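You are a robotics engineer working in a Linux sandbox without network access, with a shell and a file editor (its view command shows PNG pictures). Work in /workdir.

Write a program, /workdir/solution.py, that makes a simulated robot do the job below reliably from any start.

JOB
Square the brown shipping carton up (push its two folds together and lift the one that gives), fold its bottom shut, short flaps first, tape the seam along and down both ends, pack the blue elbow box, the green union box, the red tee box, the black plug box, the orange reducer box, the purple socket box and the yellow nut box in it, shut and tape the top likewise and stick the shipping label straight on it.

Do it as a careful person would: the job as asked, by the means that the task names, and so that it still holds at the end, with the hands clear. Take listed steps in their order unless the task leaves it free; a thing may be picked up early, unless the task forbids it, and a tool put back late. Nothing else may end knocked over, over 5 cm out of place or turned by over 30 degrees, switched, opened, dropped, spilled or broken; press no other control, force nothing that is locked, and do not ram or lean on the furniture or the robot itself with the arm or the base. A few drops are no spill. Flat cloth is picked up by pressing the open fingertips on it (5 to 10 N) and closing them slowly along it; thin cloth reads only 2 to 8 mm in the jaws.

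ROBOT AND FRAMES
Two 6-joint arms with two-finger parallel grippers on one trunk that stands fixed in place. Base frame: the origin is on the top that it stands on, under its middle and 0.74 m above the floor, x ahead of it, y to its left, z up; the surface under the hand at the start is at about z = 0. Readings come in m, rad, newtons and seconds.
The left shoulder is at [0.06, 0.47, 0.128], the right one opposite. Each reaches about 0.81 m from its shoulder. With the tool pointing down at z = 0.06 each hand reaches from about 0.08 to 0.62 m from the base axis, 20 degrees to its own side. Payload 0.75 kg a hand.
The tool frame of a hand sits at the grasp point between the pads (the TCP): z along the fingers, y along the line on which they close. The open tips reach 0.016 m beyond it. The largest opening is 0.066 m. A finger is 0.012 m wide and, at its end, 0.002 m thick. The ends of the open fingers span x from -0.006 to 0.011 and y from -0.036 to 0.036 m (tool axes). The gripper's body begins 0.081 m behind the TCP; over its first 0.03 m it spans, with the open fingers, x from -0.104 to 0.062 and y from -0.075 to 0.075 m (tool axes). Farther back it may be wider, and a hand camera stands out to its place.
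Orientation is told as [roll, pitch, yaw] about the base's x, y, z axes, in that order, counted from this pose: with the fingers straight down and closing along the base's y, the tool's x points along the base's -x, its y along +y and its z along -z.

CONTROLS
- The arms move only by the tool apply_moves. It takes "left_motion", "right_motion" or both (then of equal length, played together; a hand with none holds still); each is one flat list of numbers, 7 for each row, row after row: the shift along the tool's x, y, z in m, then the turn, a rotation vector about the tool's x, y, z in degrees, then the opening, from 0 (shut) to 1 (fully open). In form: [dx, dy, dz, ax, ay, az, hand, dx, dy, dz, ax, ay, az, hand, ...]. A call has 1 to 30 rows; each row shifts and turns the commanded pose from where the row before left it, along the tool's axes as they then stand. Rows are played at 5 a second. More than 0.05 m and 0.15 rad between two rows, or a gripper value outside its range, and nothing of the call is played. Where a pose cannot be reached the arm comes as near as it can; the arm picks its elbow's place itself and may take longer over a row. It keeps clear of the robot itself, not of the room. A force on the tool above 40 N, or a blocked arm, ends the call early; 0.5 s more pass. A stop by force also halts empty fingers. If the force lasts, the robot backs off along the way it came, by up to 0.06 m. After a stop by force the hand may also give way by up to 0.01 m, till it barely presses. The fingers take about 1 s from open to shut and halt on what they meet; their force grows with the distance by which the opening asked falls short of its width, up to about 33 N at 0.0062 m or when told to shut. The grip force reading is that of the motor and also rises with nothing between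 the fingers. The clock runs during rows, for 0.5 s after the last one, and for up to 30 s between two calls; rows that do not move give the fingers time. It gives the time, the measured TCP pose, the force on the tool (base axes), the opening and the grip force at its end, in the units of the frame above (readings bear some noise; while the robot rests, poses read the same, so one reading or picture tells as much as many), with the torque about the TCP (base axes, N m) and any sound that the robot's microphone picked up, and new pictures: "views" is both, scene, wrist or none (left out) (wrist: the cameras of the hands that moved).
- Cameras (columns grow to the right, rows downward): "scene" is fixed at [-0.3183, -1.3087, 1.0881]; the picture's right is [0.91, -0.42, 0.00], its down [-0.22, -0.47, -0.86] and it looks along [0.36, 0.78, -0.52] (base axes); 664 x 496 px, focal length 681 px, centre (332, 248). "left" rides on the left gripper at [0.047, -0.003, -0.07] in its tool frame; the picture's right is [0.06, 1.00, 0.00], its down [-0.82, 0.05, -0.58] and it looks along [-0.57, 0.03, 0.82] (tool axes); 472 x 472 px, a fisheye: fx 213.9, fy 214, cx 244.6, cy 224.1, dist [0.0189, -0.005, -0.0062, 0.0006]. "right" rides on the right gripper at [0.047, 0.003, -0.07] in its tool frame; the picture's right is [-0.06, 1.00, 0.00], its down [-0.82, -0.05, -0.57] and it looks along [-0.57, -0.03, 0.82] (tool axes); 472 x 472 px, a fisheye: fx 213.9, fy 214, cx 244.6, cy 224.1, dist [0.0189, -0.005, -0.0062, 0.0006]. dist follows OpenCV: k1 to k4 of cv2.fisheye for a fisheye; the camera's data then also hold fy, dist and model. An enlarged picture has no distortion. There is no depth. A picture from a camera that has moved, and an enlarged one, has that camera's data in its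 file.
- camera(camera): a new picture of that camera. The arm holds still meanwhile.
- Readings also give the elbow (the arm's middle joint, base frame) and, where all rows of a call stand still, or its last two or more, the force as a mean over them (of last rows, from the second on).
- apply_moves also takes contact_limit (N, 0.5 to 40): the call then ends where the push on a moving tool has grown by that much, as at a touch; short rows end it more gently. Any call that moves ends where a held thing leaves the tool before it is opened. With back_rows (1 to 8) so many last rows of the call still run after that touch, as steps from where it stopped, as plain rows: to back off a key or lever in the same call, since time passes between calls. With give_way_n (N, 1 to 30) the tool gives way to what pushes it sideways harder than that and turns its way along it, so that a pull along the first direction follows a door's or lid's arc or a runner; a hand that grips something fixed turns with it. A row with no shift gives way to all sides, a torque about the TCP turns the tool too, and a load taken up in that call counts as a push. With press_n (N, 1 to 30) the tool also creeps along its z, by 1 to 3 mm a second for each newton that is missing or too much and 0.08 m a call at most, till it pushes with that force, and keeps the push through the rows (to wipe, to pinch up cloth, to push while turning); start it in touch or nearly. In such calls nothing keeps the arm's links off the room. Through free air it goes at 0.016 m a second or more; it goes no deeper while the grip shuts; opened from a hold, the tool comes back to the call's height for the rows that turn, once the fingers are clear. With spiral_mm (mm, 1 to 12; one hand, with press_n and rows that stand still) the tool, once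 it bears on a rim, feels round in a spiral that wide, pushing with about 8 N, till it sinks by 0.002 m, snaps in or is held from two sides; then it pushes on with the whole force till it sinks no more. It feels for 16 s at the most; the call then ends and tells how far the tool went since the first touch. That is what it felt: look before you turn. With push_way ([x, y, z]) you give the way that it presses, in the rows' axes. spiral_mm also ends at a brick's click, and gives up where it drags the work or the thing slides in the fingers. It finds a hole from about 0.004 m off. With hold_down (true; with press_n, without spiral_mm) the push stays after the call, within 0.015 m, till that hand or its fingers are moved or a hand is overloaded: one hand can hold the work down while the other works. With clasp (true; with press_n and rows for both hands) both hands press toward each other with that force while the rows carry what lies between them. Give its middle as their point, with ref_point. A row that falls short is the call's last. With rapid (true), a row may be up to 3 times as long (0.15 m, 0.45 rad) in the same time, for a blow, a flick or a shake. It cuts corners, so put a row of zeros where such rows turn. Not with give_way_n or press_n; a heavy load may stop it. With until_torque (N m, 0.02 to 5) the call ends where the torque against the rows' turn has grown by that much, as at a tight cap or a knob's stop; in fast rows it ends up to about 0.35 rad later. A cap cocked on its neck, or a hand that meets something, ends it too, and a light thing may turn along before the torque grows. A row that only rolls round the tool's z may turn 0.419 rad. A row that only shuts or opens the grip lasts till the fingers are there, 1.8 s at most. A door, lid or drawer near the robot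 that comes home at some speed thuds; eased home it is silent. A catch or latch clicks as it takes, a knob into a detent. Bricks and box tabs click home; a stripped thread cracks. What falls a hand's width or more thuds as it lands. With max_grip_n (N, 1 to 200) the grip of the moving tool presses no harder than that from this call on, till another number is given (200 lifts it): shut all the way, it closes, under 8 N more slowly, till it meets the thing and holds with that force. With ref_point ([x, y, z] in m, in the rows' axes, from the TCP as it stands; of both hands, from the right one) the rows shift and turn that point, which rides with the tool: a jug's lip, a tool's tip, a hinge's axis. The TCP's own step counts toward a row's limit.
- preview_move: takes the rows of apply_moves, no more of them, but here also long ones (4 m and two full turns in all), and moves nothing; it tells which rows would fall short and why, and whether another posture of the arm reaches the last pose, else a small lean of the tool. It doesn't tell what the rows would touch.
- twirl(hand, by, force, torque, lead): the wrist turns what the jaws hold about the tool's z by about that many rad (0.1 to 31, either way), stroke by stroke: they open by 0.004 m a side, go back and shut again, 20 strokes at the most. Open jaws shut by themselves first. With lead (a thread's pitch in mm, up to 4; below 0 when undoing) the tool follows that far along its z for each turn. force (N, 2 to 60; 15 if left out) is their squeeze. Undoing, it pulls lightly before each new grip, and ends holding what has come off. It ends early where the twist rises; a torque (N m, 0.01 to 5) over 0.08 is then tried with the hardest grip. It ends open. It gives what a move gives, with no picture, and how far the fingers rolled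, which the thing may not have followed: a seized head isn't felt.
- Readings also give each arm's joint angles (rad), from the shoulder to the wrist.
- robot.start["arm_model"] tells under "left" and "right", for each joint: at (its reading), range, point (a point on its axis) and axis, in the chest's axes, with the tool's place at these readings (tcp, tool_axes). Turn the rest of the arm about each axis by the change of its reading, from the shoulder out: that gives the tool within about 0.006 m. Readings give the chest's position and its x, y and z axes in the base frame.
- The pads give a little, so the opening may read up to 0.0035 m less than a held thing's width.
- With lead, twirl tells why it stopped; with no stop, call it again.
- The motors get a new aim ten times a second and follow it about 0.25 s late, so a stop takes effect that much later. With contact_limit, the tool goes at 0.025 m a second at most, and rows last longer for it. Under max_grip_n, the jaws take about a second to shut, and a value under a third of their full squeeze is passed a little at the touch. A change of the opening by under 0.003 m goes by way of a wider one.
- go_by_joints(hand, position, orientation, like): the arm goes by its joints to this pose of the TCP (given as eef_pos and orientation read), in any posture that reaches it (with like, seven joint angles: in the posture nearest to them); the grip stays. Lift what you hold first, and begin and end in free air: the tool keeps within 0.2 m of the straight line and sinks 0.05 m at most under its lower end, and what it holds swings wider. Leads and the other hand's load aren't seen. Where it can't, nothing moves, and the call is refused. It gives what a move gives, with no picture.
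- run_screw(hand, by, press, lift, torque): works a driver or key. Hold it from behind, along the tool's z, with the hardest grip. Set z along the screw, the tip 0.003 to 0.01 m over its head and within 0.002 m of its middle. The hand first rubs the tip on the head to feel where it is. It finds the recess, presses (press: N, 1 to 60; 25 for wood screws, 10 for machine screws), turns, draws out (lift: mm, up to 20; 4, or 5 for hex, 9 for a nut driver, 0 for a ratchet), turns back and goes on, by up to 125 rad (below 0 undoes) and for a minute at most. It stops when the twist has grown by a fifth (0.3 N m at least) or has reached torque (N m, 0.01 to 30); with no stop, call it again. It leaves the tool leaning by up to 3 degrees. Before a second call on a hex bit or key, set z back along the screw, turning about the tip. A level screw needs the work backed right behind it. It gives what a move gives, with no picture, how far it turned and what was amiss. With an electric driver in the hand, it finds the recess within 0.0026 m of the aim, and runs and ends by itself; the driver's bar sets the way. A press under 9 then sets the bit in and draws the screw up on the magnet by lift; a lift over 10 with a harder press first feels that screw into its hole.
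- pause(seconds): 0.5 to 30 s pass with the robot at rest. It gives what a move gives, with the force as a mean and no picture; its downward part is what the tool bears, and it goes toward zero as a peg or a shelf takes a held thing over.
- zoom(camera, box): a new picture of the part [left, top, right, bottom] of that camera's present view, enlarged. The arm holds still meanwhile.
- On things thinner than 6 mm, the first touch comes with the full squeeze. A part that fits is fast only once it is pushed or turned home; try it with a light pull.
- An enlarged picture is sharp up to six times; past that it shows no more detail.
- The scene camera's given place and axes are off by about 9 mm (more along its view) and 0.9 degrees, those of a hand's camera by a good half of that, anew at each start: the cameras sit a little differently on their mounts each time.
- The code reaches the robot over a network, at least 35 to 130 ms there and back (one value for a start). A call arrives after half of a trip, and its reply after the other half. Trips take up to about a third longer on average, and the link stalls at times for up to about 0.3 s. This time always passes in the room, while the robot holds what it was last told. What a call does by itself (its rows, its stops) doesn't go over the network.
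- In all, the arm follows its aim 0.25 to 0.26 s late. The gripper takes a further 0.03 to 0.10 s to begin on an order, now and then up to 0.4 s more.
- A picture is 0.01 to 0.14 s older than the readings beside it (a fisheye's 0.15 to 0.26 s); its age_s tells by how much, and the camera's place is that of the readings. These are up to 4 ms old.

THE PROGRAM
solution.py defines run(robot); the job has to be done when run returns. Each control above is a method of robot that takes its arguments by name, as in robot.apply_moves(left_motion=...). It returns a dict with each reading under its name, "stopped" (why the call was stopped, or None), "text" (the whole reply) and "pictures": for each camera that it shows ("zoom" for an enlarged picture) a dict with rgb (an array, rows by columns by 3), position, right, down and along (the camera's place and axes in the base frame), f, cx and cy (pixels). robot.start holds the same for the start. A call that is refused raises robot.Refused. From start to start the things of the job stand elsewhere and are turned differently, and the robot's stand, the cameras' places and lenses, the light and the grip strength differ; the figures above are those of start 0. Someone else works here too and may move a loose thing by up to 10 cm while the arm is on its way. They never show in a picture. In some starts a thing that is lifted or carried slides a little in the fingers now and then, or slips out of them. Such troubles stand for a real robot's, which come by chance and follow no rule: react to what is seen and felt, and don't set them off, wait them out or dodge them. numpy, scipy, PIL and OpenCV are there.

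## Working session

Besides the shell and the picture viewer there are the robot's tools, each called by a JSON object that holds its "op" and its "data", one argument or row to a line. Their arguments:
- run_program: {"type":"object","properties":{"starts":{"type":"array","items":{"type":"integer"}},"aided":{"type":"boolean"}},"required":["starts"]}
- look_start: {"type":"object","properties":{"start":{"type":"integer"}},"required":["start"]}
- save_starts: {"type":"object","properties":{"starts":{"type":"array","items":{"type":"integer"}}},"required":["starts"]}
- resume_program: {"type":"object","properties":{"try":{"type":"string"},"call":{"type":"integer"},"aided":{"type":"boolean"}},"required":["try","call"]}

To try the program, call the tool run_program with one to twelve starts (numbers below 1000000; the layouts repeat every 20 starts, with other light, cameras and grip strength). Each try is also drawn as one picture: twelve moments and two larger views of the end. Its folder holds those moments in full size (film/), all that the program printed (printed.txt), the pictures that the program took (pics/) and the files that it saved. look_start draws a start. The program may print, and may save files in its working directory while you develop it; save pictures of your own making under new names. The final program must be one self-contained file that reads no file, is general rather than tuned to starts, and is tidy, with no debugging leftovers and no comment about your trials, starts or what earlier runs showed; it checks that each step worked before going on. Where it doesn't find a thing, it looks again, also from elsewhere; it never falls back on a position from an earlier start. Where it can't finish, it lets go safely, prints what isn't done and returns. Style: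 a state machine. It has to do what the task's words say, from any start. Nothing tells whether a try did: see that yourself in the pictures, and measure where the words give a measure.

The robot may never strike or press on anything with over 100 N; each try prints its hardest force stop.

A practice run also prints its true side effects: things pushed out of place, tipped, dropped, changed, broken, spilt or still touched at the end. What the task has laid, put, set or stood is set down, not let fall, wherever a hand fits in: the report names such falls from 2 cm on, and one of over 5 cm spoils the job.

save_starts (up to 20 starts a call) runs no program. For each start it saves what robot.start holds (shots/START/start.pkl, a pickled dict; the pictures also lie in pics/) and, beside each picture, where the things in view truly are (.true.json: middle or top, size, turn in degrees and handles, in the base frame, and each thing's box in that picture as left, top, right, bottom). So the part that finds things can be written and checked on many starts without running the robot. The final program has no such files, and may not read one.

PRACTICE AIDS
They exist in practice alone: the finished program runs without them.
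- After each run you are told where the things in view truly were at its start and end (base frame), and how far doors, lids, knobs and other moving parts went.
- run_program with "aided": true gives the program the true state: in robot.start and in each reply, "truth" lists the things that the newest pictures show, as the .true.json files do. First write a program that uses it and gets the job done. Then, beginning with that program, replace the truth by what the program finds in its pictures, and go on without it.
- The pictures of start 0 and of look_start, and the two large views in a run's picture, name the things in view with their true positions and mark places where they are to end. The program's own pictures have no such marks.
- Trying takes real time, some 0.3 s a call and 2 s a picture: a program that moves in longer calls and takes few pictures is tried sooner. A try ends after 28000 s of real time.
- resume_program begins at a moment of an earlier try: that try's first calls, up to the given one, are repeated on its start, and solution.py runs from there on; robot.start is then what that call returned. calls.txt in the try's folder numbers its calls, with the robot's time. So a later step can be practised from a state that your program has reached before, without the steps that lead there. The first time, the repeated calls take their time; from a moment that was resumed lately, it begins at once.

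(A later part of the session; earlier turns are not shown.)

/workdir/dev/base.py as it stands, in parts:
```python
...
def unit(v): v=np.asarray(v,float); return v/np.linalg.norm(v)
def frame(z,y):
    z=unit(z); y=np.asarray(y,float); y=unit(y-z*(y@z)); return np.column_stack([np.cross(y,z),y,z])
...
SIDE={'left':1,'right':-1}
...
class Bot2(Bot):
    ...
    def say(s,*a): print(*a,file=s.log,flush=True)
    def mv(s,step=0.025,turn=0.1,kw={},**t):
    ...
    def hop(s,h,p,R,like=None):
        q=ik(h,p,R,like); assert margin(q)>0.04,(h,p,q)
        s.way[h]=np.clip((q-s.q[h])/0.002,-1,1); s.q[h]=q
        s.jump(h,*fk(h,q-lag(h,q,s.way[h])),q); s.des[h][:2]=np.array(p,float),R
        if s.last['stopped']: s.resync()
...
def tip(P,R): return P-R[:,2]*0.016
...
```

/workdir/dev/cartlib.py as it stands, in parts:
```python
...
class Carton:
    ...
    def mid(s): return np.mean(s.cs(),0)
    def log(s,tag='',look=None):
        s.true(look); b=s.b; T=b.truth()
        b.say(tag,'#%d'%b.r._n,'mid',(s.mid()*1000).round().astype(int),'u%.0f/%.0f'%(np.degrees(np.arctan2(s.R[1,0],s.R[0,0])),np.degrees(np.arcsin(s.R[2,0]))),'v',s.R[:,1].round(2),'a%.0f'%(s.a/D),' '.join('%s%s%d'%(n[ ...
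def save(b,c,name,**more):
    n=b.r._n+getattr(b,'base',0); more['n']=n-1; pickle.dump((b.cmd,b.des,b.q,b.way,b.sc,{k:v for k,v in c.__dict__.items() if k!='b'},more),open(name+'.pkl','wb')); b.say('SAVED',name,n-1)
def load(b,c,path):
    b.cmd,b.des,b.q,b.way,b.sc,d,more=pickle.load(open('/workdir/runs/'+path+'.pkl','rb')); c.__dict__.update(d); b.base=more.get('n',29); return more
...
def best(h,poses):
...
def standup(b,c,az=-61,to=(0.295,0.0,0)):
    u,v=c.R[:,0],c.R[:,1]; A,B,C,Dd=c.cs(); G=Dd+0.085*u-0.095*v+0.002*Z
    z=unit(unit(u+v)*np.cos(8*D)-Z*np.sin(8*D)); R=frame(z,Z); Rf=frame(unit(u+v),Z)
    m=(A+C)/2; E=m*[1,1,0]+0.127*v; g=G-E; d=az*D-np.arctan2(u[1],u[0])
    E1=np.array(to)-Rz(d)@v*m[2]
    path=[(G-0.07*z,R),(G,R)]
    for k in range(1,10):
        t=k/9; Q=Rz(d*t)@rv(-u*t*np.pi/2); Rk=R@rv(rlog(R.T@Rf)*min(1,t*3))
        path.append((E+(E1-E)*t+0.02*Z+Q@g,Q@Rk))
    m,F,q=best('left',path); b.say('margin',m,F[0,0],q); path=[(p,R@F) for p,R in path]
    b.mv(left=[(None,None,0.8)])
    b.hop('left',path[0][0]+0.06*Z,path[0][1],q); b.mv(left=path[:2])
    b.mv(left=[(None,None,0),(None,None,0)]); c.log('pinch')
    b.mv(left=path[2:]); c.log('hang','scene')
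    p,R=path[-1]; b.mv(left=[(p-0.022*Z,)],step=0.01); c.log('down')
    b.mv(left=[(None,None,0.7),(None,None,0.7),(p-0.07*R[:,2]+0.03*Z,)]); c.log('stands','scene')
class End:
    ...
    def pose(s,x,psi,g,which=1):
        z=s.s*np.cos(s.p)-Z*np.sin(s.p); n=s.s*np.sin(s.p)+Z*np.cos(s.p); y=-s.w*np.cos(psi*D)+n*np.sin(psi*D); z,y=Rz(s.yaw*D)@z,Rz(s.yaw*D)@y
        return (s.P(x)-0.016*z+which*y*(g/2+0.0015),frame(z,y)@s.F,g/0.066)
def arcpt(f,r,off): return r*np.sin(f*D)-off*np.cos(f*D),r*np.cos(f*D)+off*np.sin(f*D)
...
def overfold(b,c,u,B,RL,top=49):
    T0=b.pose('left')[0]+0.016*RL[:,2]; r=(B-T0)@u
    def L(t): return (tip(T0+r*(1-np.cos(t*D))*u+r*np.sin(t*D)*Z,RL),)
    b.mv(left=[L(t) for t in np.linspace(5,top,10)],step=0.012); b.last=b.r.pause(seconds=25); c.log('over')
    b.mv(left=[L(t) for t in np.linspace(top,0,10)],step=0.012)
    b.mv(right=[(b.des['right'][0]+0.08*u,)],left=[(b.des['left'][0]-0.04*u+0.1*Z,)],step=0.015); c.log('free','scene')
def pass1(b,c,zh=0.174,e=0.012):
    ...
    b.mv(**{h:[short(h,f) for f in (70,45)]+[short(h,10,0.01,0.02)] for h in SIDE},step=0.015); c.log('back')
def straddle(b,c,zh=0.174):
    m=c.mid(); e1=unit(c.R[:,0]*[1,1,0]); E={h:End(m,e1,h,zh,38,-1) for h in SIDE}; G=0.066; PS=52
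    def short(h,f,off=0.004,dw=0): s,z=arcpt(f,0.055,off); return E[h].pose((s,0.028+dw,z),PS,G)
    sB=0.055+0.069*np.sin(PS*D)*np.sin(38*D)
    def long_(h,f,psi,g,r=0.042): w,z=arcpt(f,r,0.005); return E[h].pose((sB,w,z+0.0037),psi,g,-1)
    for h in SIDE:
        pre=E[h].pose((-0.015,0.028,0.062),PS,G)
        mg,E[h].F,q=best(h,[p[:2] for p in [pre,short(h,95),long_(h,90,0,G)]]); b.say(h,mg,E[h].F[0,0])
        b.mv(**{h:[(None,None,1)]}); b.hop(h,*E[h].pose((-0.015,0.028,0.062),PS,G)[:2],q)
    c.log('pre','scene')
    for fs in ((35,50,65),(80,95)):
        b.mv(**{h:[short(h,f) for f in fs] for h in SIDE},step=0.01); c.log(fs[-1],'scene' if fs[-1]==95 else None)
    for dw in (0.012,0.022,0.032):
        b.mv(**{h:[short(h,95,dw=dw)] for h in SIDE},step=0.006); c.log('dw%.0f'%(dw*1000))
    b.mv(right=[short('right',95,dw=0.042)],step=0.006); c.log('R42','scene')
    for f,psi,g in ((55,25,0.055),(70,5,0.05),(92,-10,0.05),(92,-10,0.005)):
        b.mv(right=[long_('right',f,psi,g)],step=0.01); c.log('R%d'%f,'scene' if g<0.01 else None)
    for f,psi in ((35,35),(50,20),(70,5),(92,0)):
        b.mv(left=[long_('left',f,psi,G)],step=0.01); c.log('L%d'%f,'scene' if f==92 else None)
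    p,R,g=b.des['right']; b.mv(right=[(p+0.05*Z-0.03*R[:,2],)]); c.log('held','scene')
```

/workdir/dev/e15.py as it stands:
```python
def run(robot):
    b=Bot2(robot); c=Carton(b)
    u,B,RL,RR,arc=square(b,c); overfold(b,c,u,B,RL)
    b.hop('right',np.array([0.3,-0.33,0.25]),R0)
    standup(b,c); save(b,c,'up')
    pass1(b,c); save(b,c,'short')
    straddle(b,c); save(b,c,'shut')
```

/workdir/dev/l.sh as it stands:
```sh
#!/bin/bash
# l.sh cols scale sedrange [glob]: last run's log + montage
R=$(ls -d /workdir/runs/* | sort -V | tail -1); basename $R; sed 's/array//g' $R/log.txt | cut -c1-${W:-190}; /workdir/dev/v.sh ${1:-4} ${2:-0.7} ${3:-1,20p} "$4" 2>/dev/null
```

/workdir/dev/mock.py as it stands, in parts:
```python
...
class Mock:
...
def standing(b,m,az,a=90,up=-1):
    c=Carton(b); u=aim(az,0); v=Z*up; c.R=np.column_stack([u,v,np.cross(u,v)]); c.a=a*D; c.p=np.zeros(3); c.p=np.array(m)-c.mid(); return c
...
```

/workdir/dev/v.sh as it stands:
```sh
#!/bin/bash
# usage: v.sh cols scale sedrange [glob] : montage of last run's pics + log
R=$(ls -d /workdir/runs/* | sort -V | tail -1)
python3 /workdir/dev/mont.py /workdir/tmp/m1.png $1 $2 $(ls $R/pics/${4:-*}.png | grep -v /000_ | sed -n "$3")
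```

{"op": "run_program", "data": {
  "starts": [4],
  "aided": true
}}

```text
start 4: the program ran to its end; ended at 118 s after 60 calls; force stops 0; side effects: none; picture: runs/031_start4/film.png
truly, at the start (base frame, m): brown shipping carton middle [0.308, 0.052, 0.002], turned -83.0 degrees; blue elbow box middle [0.357, 0.365, 0.018], turned 173.0 degrees; brown shipping carton inside top [0.263, 0.047, 0.079], turned -83.0 degrees; green union box middle [0.259, 0.45, 0.018], turned -59.0 degrees; red tee box middle [0.125, 0.249, 0.018], turned -162.0 degrees; black plug box middle [0.062, 0.328, 0.018], turned -2.0 degrees; orange reducer box middle [0.221, 0.338, 0.018], turned -26.0 degrees; purple socket box middle [0.484, 0.371, 0.018], turned -23.0 degrees; yellow nut box middle [0.349, 0.243, 0.018], turned 74.0 degrees; shipping label middle [0.102, -0.268, 0.075], turned -58.0 degrees; red tape gun middle [0.375, -0.471, 0.029], turned -7.0 degrees; label feeder middle [0.124, -0.254, 0.038], turned -58.0 degrees; brown shipping carton right wall middle [0.329, -0.132, 0.004], turned to 2.0 degrees (shut 90.0, open 0.0); brown shipping carton right top flap middle [0.413, -0.122, 0.004], turned to -0.0 degrees (shut 90.0, open 0.0); brown shipping carton right bottom flap middle [0.245, -0.141, 0.004], turned to -0.0 degrees (shut 90.0, open 0.0); brown shipping carton back wall middle [0.325, -0.097, 0.011], turned to 178.0 degrees (shut 90.0, open 0.0)
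truly, at the end (base frame, m): brown shipping carton middle [0.346, 0.059, 0.002], turned -87.0 degrees; blue elbow box middle [0.357, 0.365, 0.018], turned 173.0 degrees; green union box middle [0.259, 0.45, 0.018], turned -59.0 degrees; red tee box middle [0.125, 0.249, 0.018], turned -162.0 degrees; black plug box middle [0.062, 0.328, 0.018], turned -2.0 degrees; orange reducer box middle [0.221, 0.338, 0.018], turned -26.0 degrees; purple socket box middle [0.484, 0.371, 0.018], turned -23.0 degrees; yellow nut box middle [0.349, 0.243, 0.018], turned 74.0 degrees; shipping label middle [0.102, -0.268, 0.075], turned -58.0 degrees; brown shipping carton back wall middle [0.351, -0.019, 0.134], turned to 121.3 degrees (shut 90.0, open 0.0); brown shipping carton back top flap middle [0.44, -0.013, 0.134], turned to 0.0 degrees (shut 90.0, open 0.0); brown shipping carton back bottom flap middle [0.262, -0.024, 0.133], turned to 1.6 degrees (shut 90.0, open 0.0); brown shipping carton left wall middle [0.342, 0.131, 0.069], turned to 58.7 degrees (shut 90.0, open 0.0); brown shipping carton left bottom flap middle [0.257, 0.126, 0.069], turned to 0.1 degrees (shut 90.0, open 0.0); brown shipping carton left top flap middle [0.427, 0.137, 0.069], turned to 0.0 degrees (shut 90.0, open 0.0); brown shipping carton front bottom flap middle [0.258, 0.053, 0.003], turned to 1.2 degrees (shut 90.0, open 0.0)
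truly, parts that move: brown shipping carton right wall turns from 90 (shut) to 0 (open) degrees: 2 at the start, 2 to 132.9 on the way, 58.7 at the end; brown shipping carton right top flap turns from 90 (shut) to 0 (open) degrees: -0 at the start, -0 to -0 on the way, -0 at the end; brown shipping carton right bottom flap turns from 90 (shut) to 0 (open) degrees: -0 at the start, -1 to -0 on the way, -1 at the end; brown shipping carton back wall turns from 90 (shut) to 0 (open) degrees: 178 at the start, 47.1 to 178 on the way, 121.3 at the end; brown shipping carton left wall turns from 90 (shut) to 0 (open) degrees: 2 at the start, 2 to 132.9 on the way, 58.7 at the end; brown shipping carton left bottom flap turns from 90 (shut) to 0 (open) degrees: 0 at the start, 0 to 0.1 on the way, 0.1 at the end; brown shipping carton left top flap turns from 90 (shut) to 0 (open) degrees: 0 at the start, 0 to 0 on the way, 0 at the end; brown shipping carton front bottom flap turns from 90 (shut) to 0 (open) degrees: 0 at the start, 0 to 1.2 on the way, 1.2 at the end
```

```bash
cd /workdir; dev/l.sh 3 0.75 '5,13p' | sed 's/v \[[^]]*\]//' | tail -n +4
```

```text
over #14 mid [313  14 160] u-84/-49  a133  | l[1 0 0] F[-2  3  1] r[2 2 7] F[ 0 -3  7] 
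free #17 mid [309  46  76] u-83/-0  a76  | l[ 0  1 -3] F[ 0 -2 -8] r[-2  1 -1] F[12  9 -1] 
margin 0.3829341785306951 1.0 [-1.7809  0.0703  2.3936  1.8488  1.1764 -0.9161]
pinch #22 mid [349  20  68] u-87/-0  a59 bB1 | l[ 1 -2 -1] F[-1  8  2] r[ 1 -1  4] F[ 3  2 -2] 
hang #24 mid [349  20  68] u-87/-0  a59 bB1 | l[1 0 0] F[ 3 -4  5] r[ 1 -1  5] F[ 2  2 -2] 
down #25 mid [349  20  68] u-87/-0  a59 bB1 | l[ 1  1 -1] F[ 0 -2  6] r[ 1 -1  5] F[ 3  2 -2] 
stands #27 mid [349  20  68] u-87/-0  a59 bB1 | l[ 0  1 -2] F[ 0  0 -8] r[ 1 -2  5] F[ 2  2 -2] 
SAVED up 26
left 0.3638074852636329
right 0.39999999999999997
30 #32 mid [349  20  68] u-87/0  a59 bB1 | l[ 0  0 -1] F[-11   9  -6] r[ 0 -1 -1] F[-10 -10  -4] 
60 #33 mid [349  20  68] u-87/0  a59 bB1 | l[ 1 -1  0] F[-8  8 -2] r[1 0 2] F[-2 -4  2] 
92 #35 mid [349  20  68] u-87/0  a59 bB1 | l[ 1  0 -1] F[ 2 -1  6] r[ 1 -1 -1] F[2 1 6] 
back #36 mid [349  20  68] u-87/-0  a59 bB1 | l[ 0  1 -2] F[ 0 -1 -8] r[1 0 0] F[ 1  2 -7] 
SAVED short 35
left 0.40548065526042887 1.0
right 0.39999999999999997 1.0
pre #41 mid [349  20  68] u-87/-0  a59 bB1 | l[ 1  1 -3] F[0 0 4] r[0 0 0] F[12  8  4] 
65 #42 mid [349  20  68] u-87/-0  a59 bB1 | l[ 0  1 -1] F[ 2 -1  7] r[-1  0  0] F[1 1 6] 
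95 #44 mid [349  20  68] u-87/-0  a59 bB1 | l[ 0  1 -2] F[3 0 6] r[-1 -1 -1] F[3 0 5] 
dw12 #45 mid [349  20  68] u-87/-0  a59 bB1 | l[ 0  0 -1] F[ 15 -10   1] r[-1 -1  1] F[-10 -10  -3] 
dw22 #46 mid [349  20  68] u-87/-0  a59 bB1 | l[ 1 -1 -2] F[14 -9  1] r[0 0 0] F[-11  -8  -3] 
dw32 #47 mid [349  20  68] u-87/-0  a59 bB1 | l[ 0  0 -2] F[14 -9  1] r[0 0 1] F[-10  -9  -3] 
R42 #49 mid [349  20  68] u-87/-0  a59 bB1 | l[ 0  0 -2] F[14 -9  0] r[0 0 0] F[-11  -8  -3] 
R55 #50 mid [349  20  68] u-87/-0  a59 bB1 | l[ 0  0 -2] F[12 -8  1] r[ 2 -1 -2] F[-10 -10  -4] 
R70 #51 mid [349  20  68] u-87/-0  a59 bB1 | l[ 0  0 -2] F[11 -7  0] r[ 1  0 -1] F[-10  -9  -3] 
R92 #52 mid [349  20  68] u-87/-0  a59 bB1 | l[-1  0 -1] F[10 -7  0] r[1 0 0] F[ -9 -10  -2] 
R92 #54 mid [349  20  68] u-87/-0  a59 bB1 | l[-1  0 -1] F[ 9 -6  0] r[ 1  0 -1] F[12 11  0] 
L35 #55 mid [349  20  68] u-87/-0  a59 bB1 | l[ 0  1 -2] F[14 -9  0] r[ 0 -1 -1] F[12 10  1] 
L50 #56 mid [349  20  68] u-87/-0  a59 bB1 | l[ 1  1 -3] F[ 14 -10   1] r[ 0 -1 -1] F[11 10  0] 
L70 #57 mid [349  20  68] u-87/-0  a59 bB1 | l[0 0 0] F[ 13 -10   0] r[ 0 -1 -1] F[9 9 0] 
L92 #59 mid [349  20  68] u-87/-0  a59 bB1 | l[ 0  0 -1] F[2 1 5] r[ 0 -1 -1] F[ 9  9 -1] 
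held #61 mid [349  20  68] u-87/-0  a59 bB1 | l[ 0  0 -2] F[2 1 5] r[ 0 -1 -1] F[-1  1 -8] 
SAVED shut 60
```

View /workdir/tmp/m1.png

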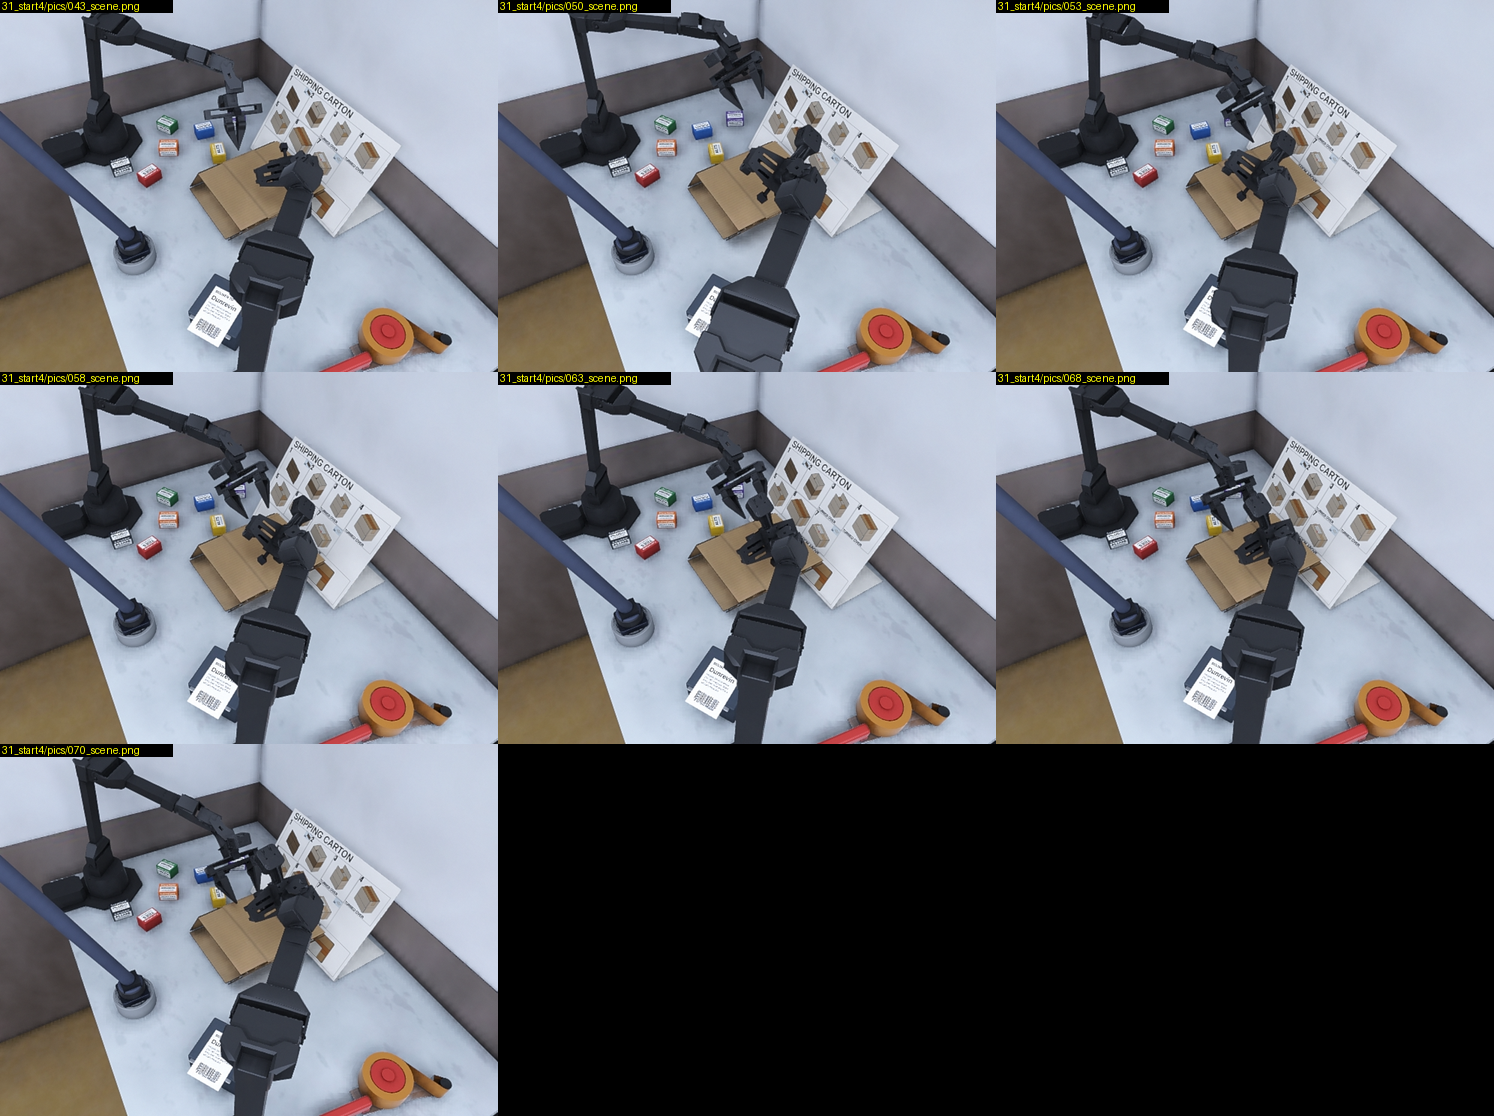

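```bash
cd /workdir; python3 - <<'E'
s=open('dev/cartlib.py').read()
s=s.replace("left=[(b.des['left'][0]-0.04*u+0.1*Z,)],step=0.015); c.log('free','scene')","left=[(b.des['left'][0]-0.03*u+0.08*Z,),(b.des['left'][0]+0.03*u+0.23*Z,)],step=0.025); c.log('free','scene')")
s=s.replace("b.hop('left',path[0][0]+0.06*Z,path[0][1],q); b.mv(left=path[:2])\n    b.mv(left=[(None,None,0),(None,None,0)]); c.log('pinch')","b.hop('left',path[0][0]+0.09*Z,path[0][1],q); c.log('hop'); b.mv(left=path[:2]); c.log('in')\n    b.mv(left=[(None,None,0),(None,None,0)]); c.log('pinch %.4f'%b.last['left_width']); assert b.last['left_width']>0.001")
open('dev/cartlib.py','w').write(s)
E
cat dev/base.py dev/cartlib.py dev/e15.py > solution.py
```

```text
(no output)
```

{"op": "run_program", "data": {
  "starts": [4],
  "aided": true
}}

```text
start 4: the program ran to its end; ended at 121 s after 60 calls; force stops 0; side effects: order carton back bottom is still touched; picture: runs/032_start4/film.png
truly, at the start (base frame, m): brown shipping carton middle [0.308, 0.052, 0.002], turned -83.0 degrees; blue elbow box middle [0.357, 0.365, 0.018], turned 173.0 degrees; brown shipping carton inside top [0.263, 0.047, 0.079], turned -83.0 degrees; green union box middle [0.259, 0.45, 0.018], turned -59.0 degrees; red tee box middle [0.125, 0.249, 0.018], turned -162.0 degrees; black plug box middle [0.062, 0.328, 0.018], turned -2.0 degrees; orange reducer box middle [0.221, 0.338, 0.018], turned -26.0 degrees; purple socket box middle [0.484, 0.371, 0.018], turned -23.0 degrees; yellow nut box middle [0.349, 0.243, 0.018], turned 74.0 degrees; shipping label middle [0.102, -0.268, 0.075], turned -58.0 degrees; red tape gun middle [0.375, -0.471, 0.029], turned -7.0 degrees;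 label feeder middle [0.124, -0.254, 0.038], turned -58.0 degrees; brown shipping carton right wall middle [0.329, -0.132, 0.004], turned to 2.0 degrees (shut 90.0, open 0.0); brown shipping carton right top flap middle [0.413, -0.122, 0.004], turned to -0.0 degrees (shut 90.0, open 0.0); brown shipping carton right bottom flap middle [0.245, -0.141, 0.004], turned to -0.0 degrees (shut 90.0, open 0.0); brown shipping carton back wall middle [0.325, -0.097, 0.011], turned to 178.0 degrees (shut 90.0, open 0.0)
truly, at the end (base frame, m): brown shipping carton middle [0.224, -0.109, 0.126], turned -42.0 degrees; blue elbow box middle [0.357, 0.365, 0.018], turned 173.0 degrees; brown shipping carton inside top [0.275, -0.052, 0.171], turned -42.0 degrees; green union box middle [0.259, 0.45, 0.018], turned -59.0 degrees; red tee box middle [0.125, 0.249, 0.018], turned -162.0 degrees; black plug box middle [0.062, 0.328, 0.018], turned -2.0 degrees; orange reducer box middle [0.221, 0.338, 0.018], turned -26.0 degrees; purple socket box middle [0.484, 0.371, 0.018], turned -23.0 degrees; yellow nut box middle [0.349, 0.243, 0.018], turned 74.0 degrees; shipping label middle [0.102, -0.268, 0.075], turned -58.0 degrees; brown shipping carton back bottom flap middle [0.33, 0.001, 0.215], turned to 1.6 degrees (shut 90.0, open 0.0); brown shipping carton left bottom flap middle [0.221, -0.006, 0.174], turned to 88.4 degrees (shut 90.0, open 0.0); brown shipping carton back wall middle [0.331, 0.001, 0.126], turned to 92.3 degrees (shut 90.0, open 0.0); brown shipping carton right bottom flap middle [0.333, -0.102, 0.178], turned to 83.5 degrees (shut 90.0, open 0.0); brown shipping carton front bottom flap middle [0.241, -0.091, 0.206], turned to 40.8 degrees (shut 90.0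, open 0.0); brown shipping carton left wall middle [0.194, 0.021, 0.126], turned to 87.7 degrees (shut 90.0, open 0.0)
truly, parts that move: brown shipping carton right wall turns from 90 (shut) to 0 (open) degrees: 2 at the start, 2 to 132.9 on the way, 87.7 at the end; brown shipping carton right top flap turns from 90 (shut) to 0 (open) degrees: -0 at the start, -0 to -0 on the way, -0 at the end; brown shipping carton right bottom flap turns from 90 (shut) to 0 (open) degrees: -0 at the start, -0 to 88.7 on the way, 83.5 at the end; brown shipping carton back wall turns from 90 (shut) to 0 (open) degrees: 178 at the start, 47.1 to 178 on the way, 92.3 at the end; brown shipping carton left wall turns from 90 (shut) to 0 (open) degrees: 2 at the start, 2 to 132.9 on the way, 87.7 at the end; brown shipping carton left bottom flap turns from 90 (shut) to 0 (open) degrees: 0 at the start, 0 to 93.3 on the way, 88.4 at the end; brown shipping carton left top flap turns from 90 (shut) to 0 (open) degrees: 0 at the start, 0 to 0 on the way, 0 at the end; brown shipping carton front bottom flap turns from 90 (shut) to 0 (open) degrees: 0 at the start, -3 to 80.7 on the way, 40.8 at the end
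```

```bash
cd /workdir; dev/l.sh 3 0.75 '6,11p' | sed 's/v \[[^]]*\]//' | tail -n +5
```

```text
free #17 mid [310  46  76] u-84/0  a76  | l[ 1  0 -2] F[-8  8 -6] r[-2 -1 -1] F[ 8  6 -3] 
margin 0.3828960548823952 1.0 [-1.7732  0.0668  2.4074  1.8712  1.1714 -0.9313]
hop #20 mid [310  46  76] u-84/0  a76  | l[ 1  1 -1] F[ 1 -2  6] r[ 1 -1  2] F[ 2  2 -5] 
in #21 mid [310  46  77] u-84/0  a76  | l[ 0  0 -1] F[-2 11  2] r[ 1 -1  3] F[ 3  3 -4] 
pinch 0.0032 #22 mid [309  45  76] u-84/0  a75 bB-2 | l[ 0 -3  3] F[1 5 4] r[ 1 -1  3] F[ 3  2 -3] 
hang #24 mid [302  -5 137] u-59/0  a80 bB-4 | l[ 2 -1 -1] F[ 5 -7  5] r[ 1 -1  4] F[ 4  2 -2] 
down #25 mid [301  -5 128] u-57/1  a77 bB-1 | l[4 2 5] F[ 3 -2 12] r[ 1 -1  4] F[ 4  2 -1] 
stands #27 mid [303  -4 127] u-55/-0  a77  | l[ 0  1 -2] F[ 0 -2 -8] r[ 1 -1  5] F[4 3 0] 
SAVED up 26
left 0.07788646135480726
right 0.39999999999999997
30 #32 mid [298 -16 127] u-50/0  a83 lB21 rB24 | l[-2  0  1] F[-9 13 -3] r[ 6 -5 -2] F[17  7  5] 
60 #33 mid [299 -17 126] u-50/-0  a84 bB-3 fB-3 lB46 rB47 | l[-1 -1  5] F[-10  13  -1] r[ 6 -6  1] F[ 5 -3  9] 
92 #35 mid [302 -16 126] u-50/-0  a86 bB-4 fB-2 lB68 rB73 | l[ 3  0 18] F[-3  5 25] r[ 4 -3  7] F[ 3 -4 13] 
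back #36 mid [299 -16 127] u-50/0  a87 lB33 rB35 | l[-1  1 -2] F[  6 -12   4] r[ 1 -1  0] F[-10  -5  -6] 
SAVED short 35
left 0.056550668409215694 1.0
right 0.39999999999999997 1.0
pre #41 mid [299 -16 127] u-50/0  a87 lB33 rB35 | l[-1  0 -1] F[ 5 -9  2] r[ 0 -1 -2] F[14  9  3] 
65 #42 mid [301 -18 126] u-50/-0  a86 lB54 rB53 | l[ 0 -1  6] F[-5  8  3] r[1 0 1] F[4 0 7] 
95 #44 mid [302 -18 126] u-51/0  a87 lB90 rB84 | l[2 0 6] F[ 0 -4  9] r[-1  0  3] F[3 1 8] 
dw12 #45 mid [302 -18 126] u-51/0  a88 bB5 fB6 lB91 rB86 | l[4 2 5] F[-1 13  0] r[-3  0  2] F[-13 -10  -2] 
dw22 #46 mid [303 -18 126] u-50/0  a88 bB11 fB12 lB92 rB86 | l[6 3 4] F[-1 17 -1] r[-2 -1  1] F[-14 -14  -3] 
dw32 #47 mid [305 -18 126] u-50/0  a88 bB14 fB18 lB93 rB86 | l[12  8  3] F[ 2 18 -1] r[-4 -3  1] F[-16 -17  -2] 
R42 #49 mid [304 -18 126] u-50/-0  a88 bB14 fB28 lB93 rB86 | l[12  8  3] F[ 3 17  0] r[-5 -1  1] F[-17 -16  -2] 
R55 #50 mid [302 -20 126] u-49/-0  a88 bB14 fB39 lB93 rB86 | l[9 6 3] F[ 1 15  1] r[-2 -1  4] F[-13 -15   2] 
R70 #51 mid [302 -21 126] u-49/-0  a88 bB13 fB58 lB92 rB86 | l[9 5 4] F[ 0 15  1] r[ 0 -2  3] F[-12 -16   2] 
R92 #52 mid [300 -27 126] u-44/-0  a87 bB8 fB76 lB92 rB88 | l[7 4 4] F[-1 12  2] r[0 0 6] F[-12 -15   4] 
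R92 #54 mid [289 -38 126] u-44/-0  a88 bB2 fB80 lB91 rB88 | l[1 0 5] F[-4  8  0] r[1 1 6] F[14 12  6] 
L35 #55 mid [289 -39 126] u-44/0  a88 bB1 fB80 lB89 rB88 | l[0 0 0] F[-4 13 -3] r[1 0 6] F[10  9  4] 
L50 #56 mid [287 -41 126] u-43/0  a87 bB3 fB80 lB89 rB88 | l[4 2 2] F[-1 11 -1] r[2 0 6] F[10  8  3] 
L70 #57 mid [281 -49 126] u-42/0  a87 bB2 fB78 lB89 rB88 | l[3 2 2] F[-3 15 -2] r[2 0 6] F[8 6 4] 
L92 #59 mid [278 -53 126] u-42/0  a87 fB75 lB89 rB88 | l[ 3  0 12] F[ 3 -1 15] r[ 1 -1  6] F[8 7 2] 
held #61 mid [277 -54 126] u-42/0  a88 bB1 fB40 lB88 rB83 | l[ 2  0 12] F[ 2  0 15] r[ 0 -1 -1] F[ 0  0 -8] 
SAVED shut 60
```

```bash
cd /workdir
python3 - <<'E'
s=open('dev/cartlib.py').read()
a=s.index('def straddle')
s=s[:a]+'''def straddle(b,c,zh=0.174):
    m=c.mid(); e1=unit(c.R[:,0]*[1,1,0]); E={h:End(m,e1,h,zh,38,-1) for h in SIDE}; G=0.066; PS={'left':22,'right':52}; W={'left':0.046,'right':0.028}
    def short(h,f,off=0.004,dw=0): s,z=arcpt(f,0.055,off); return E[h].pose((s,W[h]+dw,z),PS[h],G)
    sB=0.055+0.069*np.sin(52*D)*np.sin(38*D)
    def long_(h,f,psi,g,r=0.044): w,z=arcpt(f,r,0.003); return E[h].pose((sB,w,z+0.0037),psi,g,-1)
    for h in SIDE:
        pre=E[h].pose((-0.01,W[h],0.062),PS[h],G)
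        mg,E[h].F,q=best(h,[p[:2] for p in [pre,short(h,95)]]); b.say(h,mg,E[h].F[0,0])
        b.mv(**{h:[(None,None,1)]}); b.hop(h,*E[h].pose((-0.01,W[h],0.062),PS[h],G)[:2],q)
    b.mv(**{h:[short(h,f) for f in (35,50,65,80,97)] for h in SIDE},step=0.01); c.log('down','scene')
    b.mv(**{h:[short(h,97,dw=0.026)] for h in SIDE},step=0.006); c.log('dw')
    b.mv(right=[short('right',97,dw=0.044)],step=0.006); c.log('R44')
    for f,psi,g in ((58,25,0.055),(75,5,0.05),(95,-10,0.05)):
        b.mv(right=[long_('right',f,psi,g)],step=0.01); c.log('R%d'%f)
    b.mv(left=[short('left',97,dw=0.005),E['left'].pose((-0.02,0.05,0.08),22,G)],right=[long_('right',60,0,0.05),E['right'].pose((0.0,0.01,0.09),0,0.05,-1)],step=0.015); c.log('off','scene')
def longs(b,c,zh=0.1777):
    m=c.mid()*[1,1,0]; e1=unit(c.R[:,0]*[1,1,0]); e2=np.cross(Z,e1); W={'left':-e2,'right':e2}
    R={h:frame(unit(W[h]+0.6*e1*SIDE[h])*np.cos(42*D)-Z*np.sin(42*D),e1) for h in SIDE}
    at=lambda h,w,z:(tip(m+(w-0.077)*W[h]+(zh+z)*Z,R[h]),R[h],0)
    lf=lambda h,f,off=0.003:at(h,*arcpt(f,0.055,off))
    b.mv(left=[(None,None,0)],right=[(None,None,0)])
    for h in SIDE:
        mg,F,q=best(h,[at(h,-0.03,0.1)[:2],lf(h,90)[:2]]); R[h]=R[h]@F; b.say(mg); b.hop(h,*at(h,-0.03,0.1)[:2],q)
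    b.mv(left=[at('left',-0.03,0.055),lf('left',0,0.006)],right=[at('right',-0.03,-0.015),at('right',-0.001,-0.015)],step=0.015); c.log('brace','scene')
    for fs in ((15,30),(45,60),(75,90)):
        b.mv(left=[lf('left',f) for f in fs],step=0.008); c.log(fs[-1])
    b.mv(right=[at('right',-0.025,-0.015),at('right',-0.02,0.05)]+[lf('right',f) for f in (30,45,60,75,90)],step=0.012); c.log('both')
    b.mv(**{h:[lf(h,100)] for h in SIDE}); b.last=b.r.pause(seconds=15); c.log('press','scene')
    b.mv(**{h:[lf(h,70),lf(h,45),at(h,0.01,0.1)] for h in SIDE},step=0.015); c.log('off','scene')
'''
open('dev/cartlib.py','w').write(s)
E
cat > dev/e16.py <<'E'
def run(robot):
    b=Bot2(robot); c=Carton(b); load(b,c,'032_start4/short'); c.log('','scene')
    straddle(b,c); longs(b,c); save(b,c,'long')
E
cat dev/base.py dev/cartlib.py dev/e16.py > solution.py
cat > tmp/t.py <<'E'
exec(open('/workdir/dev/mock.py').read())
b=Bot2(Mock()); c=standing(b,(0.299,-0.016,0.127),-50,87); straddle(b,c); longs(b,c)
E
python3 tmp/t.py
```

```text
left 0.05226853506852761 1.0
right 0.39999999999999997 1.0Traceback (most recent call last):
  File "/workdir/tmp/t.py", line 2, in <module>
    b=Bot2(Mock()); c=standing(b,(0.299,-0.016,0.127),-50,87); straddle(b,c); longs(b,c)
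                                                               ~~~~~~~~^^^^^
  File "<string>", line 313, in straddle
  File "<string>", line 144, in mv
RuntimeError: ik left [0.2563 0.1266 0.274 ] [-1.1671 -0.3802  2.0569  0.4056  0.6181 -0.1372]
```

```bash
cd /workdir; sed -i "s/E\['left'\].pose((-0.02,0.05,0.08),22,G)/E['left'].pose((0.005,0.046,0.075),22,G)/" dev/cartlib.py; cat dev/base.py dev/cartlib.py dev/e16.py > solution.py; python3 tmp/t.py
```

```text
left 0.05226853506852761 1.0
right 0.39999999999999997 1.0
0.5584287287810239
0.39999999999999997
```

{"op": "resume_program", "data": {
  "try": "032_start4",
  "call": 35,
  "aided": true
}}

```text
start 4: the program ran to its end; ended at 149 s after 28 calls; force stops 0; side effects: none; picture: runs/033_start4/film.png
truly, at the start (base frame, m): brown shipping carton middle [0.308, 0.052, 0.002], turned -83.0 degrees; blue elbow box middle [0.357, 0.365, 0.018], turned 173.0 degrees; brown shipping carton inside top [0.263, 0.047, 0.079], turned -83.0 degrees; green union box middle [0.259, 0.45, 0.018], turned -59.0 degrees; red tee box middle [0.125, 0.249, 0.018], turned -162.0 degrees; black plug box middle [0.062, 0.328, 0.018], turned -2.0 degrees; orange reducer box middle [0.221, 0.338, 0.018], turned -26.0 degrees; purple socket box middle [0.484, 0.371, 0.018], turned -23.0 degrees; yellow nut box middle [0.349, 0.243, 0.018], turned 74.0 degrees; shipping label middle [0.102, -0.268, 0.075], turned -58.0 degrees; red tape gun middle [0.375, -0.471, 0.029], turned -7.0 degrees; label feeder middle [0.124, -0.254, 0.038], turned -58.0 degrees; brown shipping carton right wall middle [0.329, -0.132, 0.004], turned to 2.0 degrees (shut 90.0, open 0.0); brown shipping carton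 right top flap middle [0.413, -0.122, 0.004], turned to -0.0 degrees (shut 90.0, open 0.0); brown shipping carton right bottom flap middle [0.245, -0.141, 0.004], turned to -0.0 degrees (shut 90.0, open 0.0); brown shipping carton back wall middle [0.325, -0.097, 0.011], turned to 178.0 degrees (shut 90.0, open 0.0)
truly, at the end (base frame, m): brown shipping carton middle [0.248, -0.077, 0.127], turned -50.0 degrees; blue elbow box middle [0.357, 0.365, 0.018], turned 173.0 degrees; brown shipping carton inside top [0.307, -0.028, 0.171], turned -50.0 degrees; green union box middle [0.259, 0.45, 0.018], turned -59.0 degrees; red tee box middle [0.125, 0.249, 0.018], turned -162.0 degrees; black plug box middle [0.062, 0.328, 0.018], turned -2.0 degrees; orange reducer box middle [0.221, 0.338, 0.018], turned -26.0 degrees; purple socket box middle [0.484, 0.371, 0.018], turned -23.0 degrees; yellow nut box middle [0.349, 0.243, 0.018], turned 74.0 degrees; shipping label middle [0.102, -0.268, 0.075], turned -58.0 degrees; brown shipping carton back bottom flap middle [0.343, 0.002, 0.201], turned to 51.7 degrees (shut 90.0, open 0.0); brown shipping carton front bottom flap middle [0.271, -0.058, 0.201], turned to 51.7 degrees (shut 90.0, open 0.0); brown shipping carton left bottom flap middle [0.26, 0.029, 0.175], turned to 87.1 degrees (shut 90.0, open 0.0); brown shipping carton right bottom flap middle [0.354, -0.085, 0.175], turned to 87.1 degrees (shut 90.0, open 0.0); brown shipping carton back wall middle [0.366, 0.021, 0.127], turned to 90.1 degrees (shut 90.0, open 0.0); brown shipping carton left wall middle [0.236, 0.058, 0.127], turned to 89.9 degrees (shut 90.0, open 0.0)
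truly, parts that move: brown shipping carton right wall turns from 90 (shut) to 0 (open) degrees: 2 at the start, 2 to 133.1 on the way, 89.9 at the end; brown shipping carton right top flap turns from 90 (shut) to 0 (open) degrees: -0 at the start, -0 to -0 on the way, -0 at the end; brown shipping carton right bottom flap turns from 90 (shut) to 0 (open) degrees: -0 at the start, -0 to 90 on the way, 87.1 at the end; brown shipping carton back wall turns from 90 (shut) to 0 (open) degrees: 178 at the start, 46.9 to 178 on the way, 90.1 at the end; brown shipping carton left wall turns from 90 (shut) to 0 (open) degrees: 2 at the start, 2 to 133.1 on the way, 89.9 at the end; brown shipping carton left bottom flap turns from 90 (shut) to 0 (open) degrees: 0 at the start, 0 to 96.8 on the way, 87.1 at the end; brown shipping carton left top flap turns from 90 (shut) to 0 (open) degrees: 0 at the start, 0 to 0 on the way, 0 at the end; brown shipping carton front bottom flap turns from 90 (shut) to 0 (open) degrees: 0 at the start, 0 to 90.3 on the way, 51.7 at the end
```

```bash
cd /workdir; dev/l.sh 3 0.75 '1,11p' | sed 's/v \[[^]]*\]//'
```

```text
033_start4
 #2 mid [297 -21 127] u-52/-0  a90 lB34 rB39 | l[-1  0 -2] F[  7 -11   4] r[ 1 -2  0] F[-11  -5  -8] 
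left 0.06735361547031987 1.0
right 0.39999999999999997 1.0
down #8 mid [300 -24 126] u-53/0  a89 lB95 rB86 | l[ 1 -1  5] F[ 1 -2 10] r[-1  2  3] F[ 2 -1  9] 
dw #9 mid [302 -23 126] u-51/0  a87 bB5 fB12 lB96 rB87 | l[11  6  4] F[ 3 16  1] r[-5 -2  2] F[-14 -14   1] 
R44 #10 mid [303 -23 126] u-51/-0  a87 bB6 fB28 lB96 rB87 | l[11  6  4] F[ 2 16  0] r[-6 -2  2] F[-17 -15   0] 
R58 #11 mid [302 -25 126] u-50/0  a88 bB6 fB44 lB96 rB87 | l[9 4 4] F[ 1 16  1] r[-1 -1  3] F[-14 -17   1] 
R75 #12 mid [303 -25 126] u-50/0  a87 bB5 fB55 lB96 rB87 | l[10  5  4] F[ 2 16  2] r[-3 -2  9] F[-16 -21   6] 
R95 #13 mid [298 -28 126] u-49/-0  a87 bB4 fB80 lB96 rB88 | l[5 2 4] F[-1 10  2] r[-2  2  8] F[ 2  1 11] 
off #15 mid [306 -26 127] u-47/0  a88 fB35 lB88 rB82 | l[-1 -2 -1] F[ 0 -1 -9] r[ 0 -2 -1] F[ 0  0 -7] 
0.553733376786162
0.39999999999999997
brace #20 mid [309 -24 127] u-47/0  a88 fB35 lB88 rB82 | l[ 1  1 -2] F[ 16 -10   3] r[ 0 -1 -1] F[-8 -8 -2] 
30 #21 mid [309 -23 129] u-48/0  a89 bB13 fB29 lB86 rB82 | l[14 10  4] F[20 -5  7] r[-2  0 -1] F[-11 -11  -1] 
60 #22 mid [310 -29 126] u-50/-0  a90 bB26 fB25 fT5 lB83 rB83 | l[26 14 14] F[20  7 21] r[-4  0 -2] F[-12 -12   0] 
90 #23 mid [310 -28 126] u-50/0  a91 bB84 fB29 fT5 lB89 rB89 | l[12  5  9] F[10  0 12] r[-4  0 -2] F[-10 -10   1] 
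both #24 mid [308 -28 126] u-51/0  a91 bB89 fB82 lB89 rB89 | l[ 1 -1  6] F[ 2 -2  8] r[ 2 -1  7] F[ 1  0 11] 
press #27 mid [308 -28 126] u-51/-0  a91 bB90 fB90 lB90 rB90 | l[ 0 -3 14] F[ 0  0 14] r[3 1 9] F[ 1  1 12] 
off #29 mid [307 -28 127] u-50/0  a90 bB51 fB51 lB87 rB87 | l[ 2  2 -2] F[-14  12  -9] r[ 0  0 -1] F[ 1  0 -9] 
SAVED long 63
```

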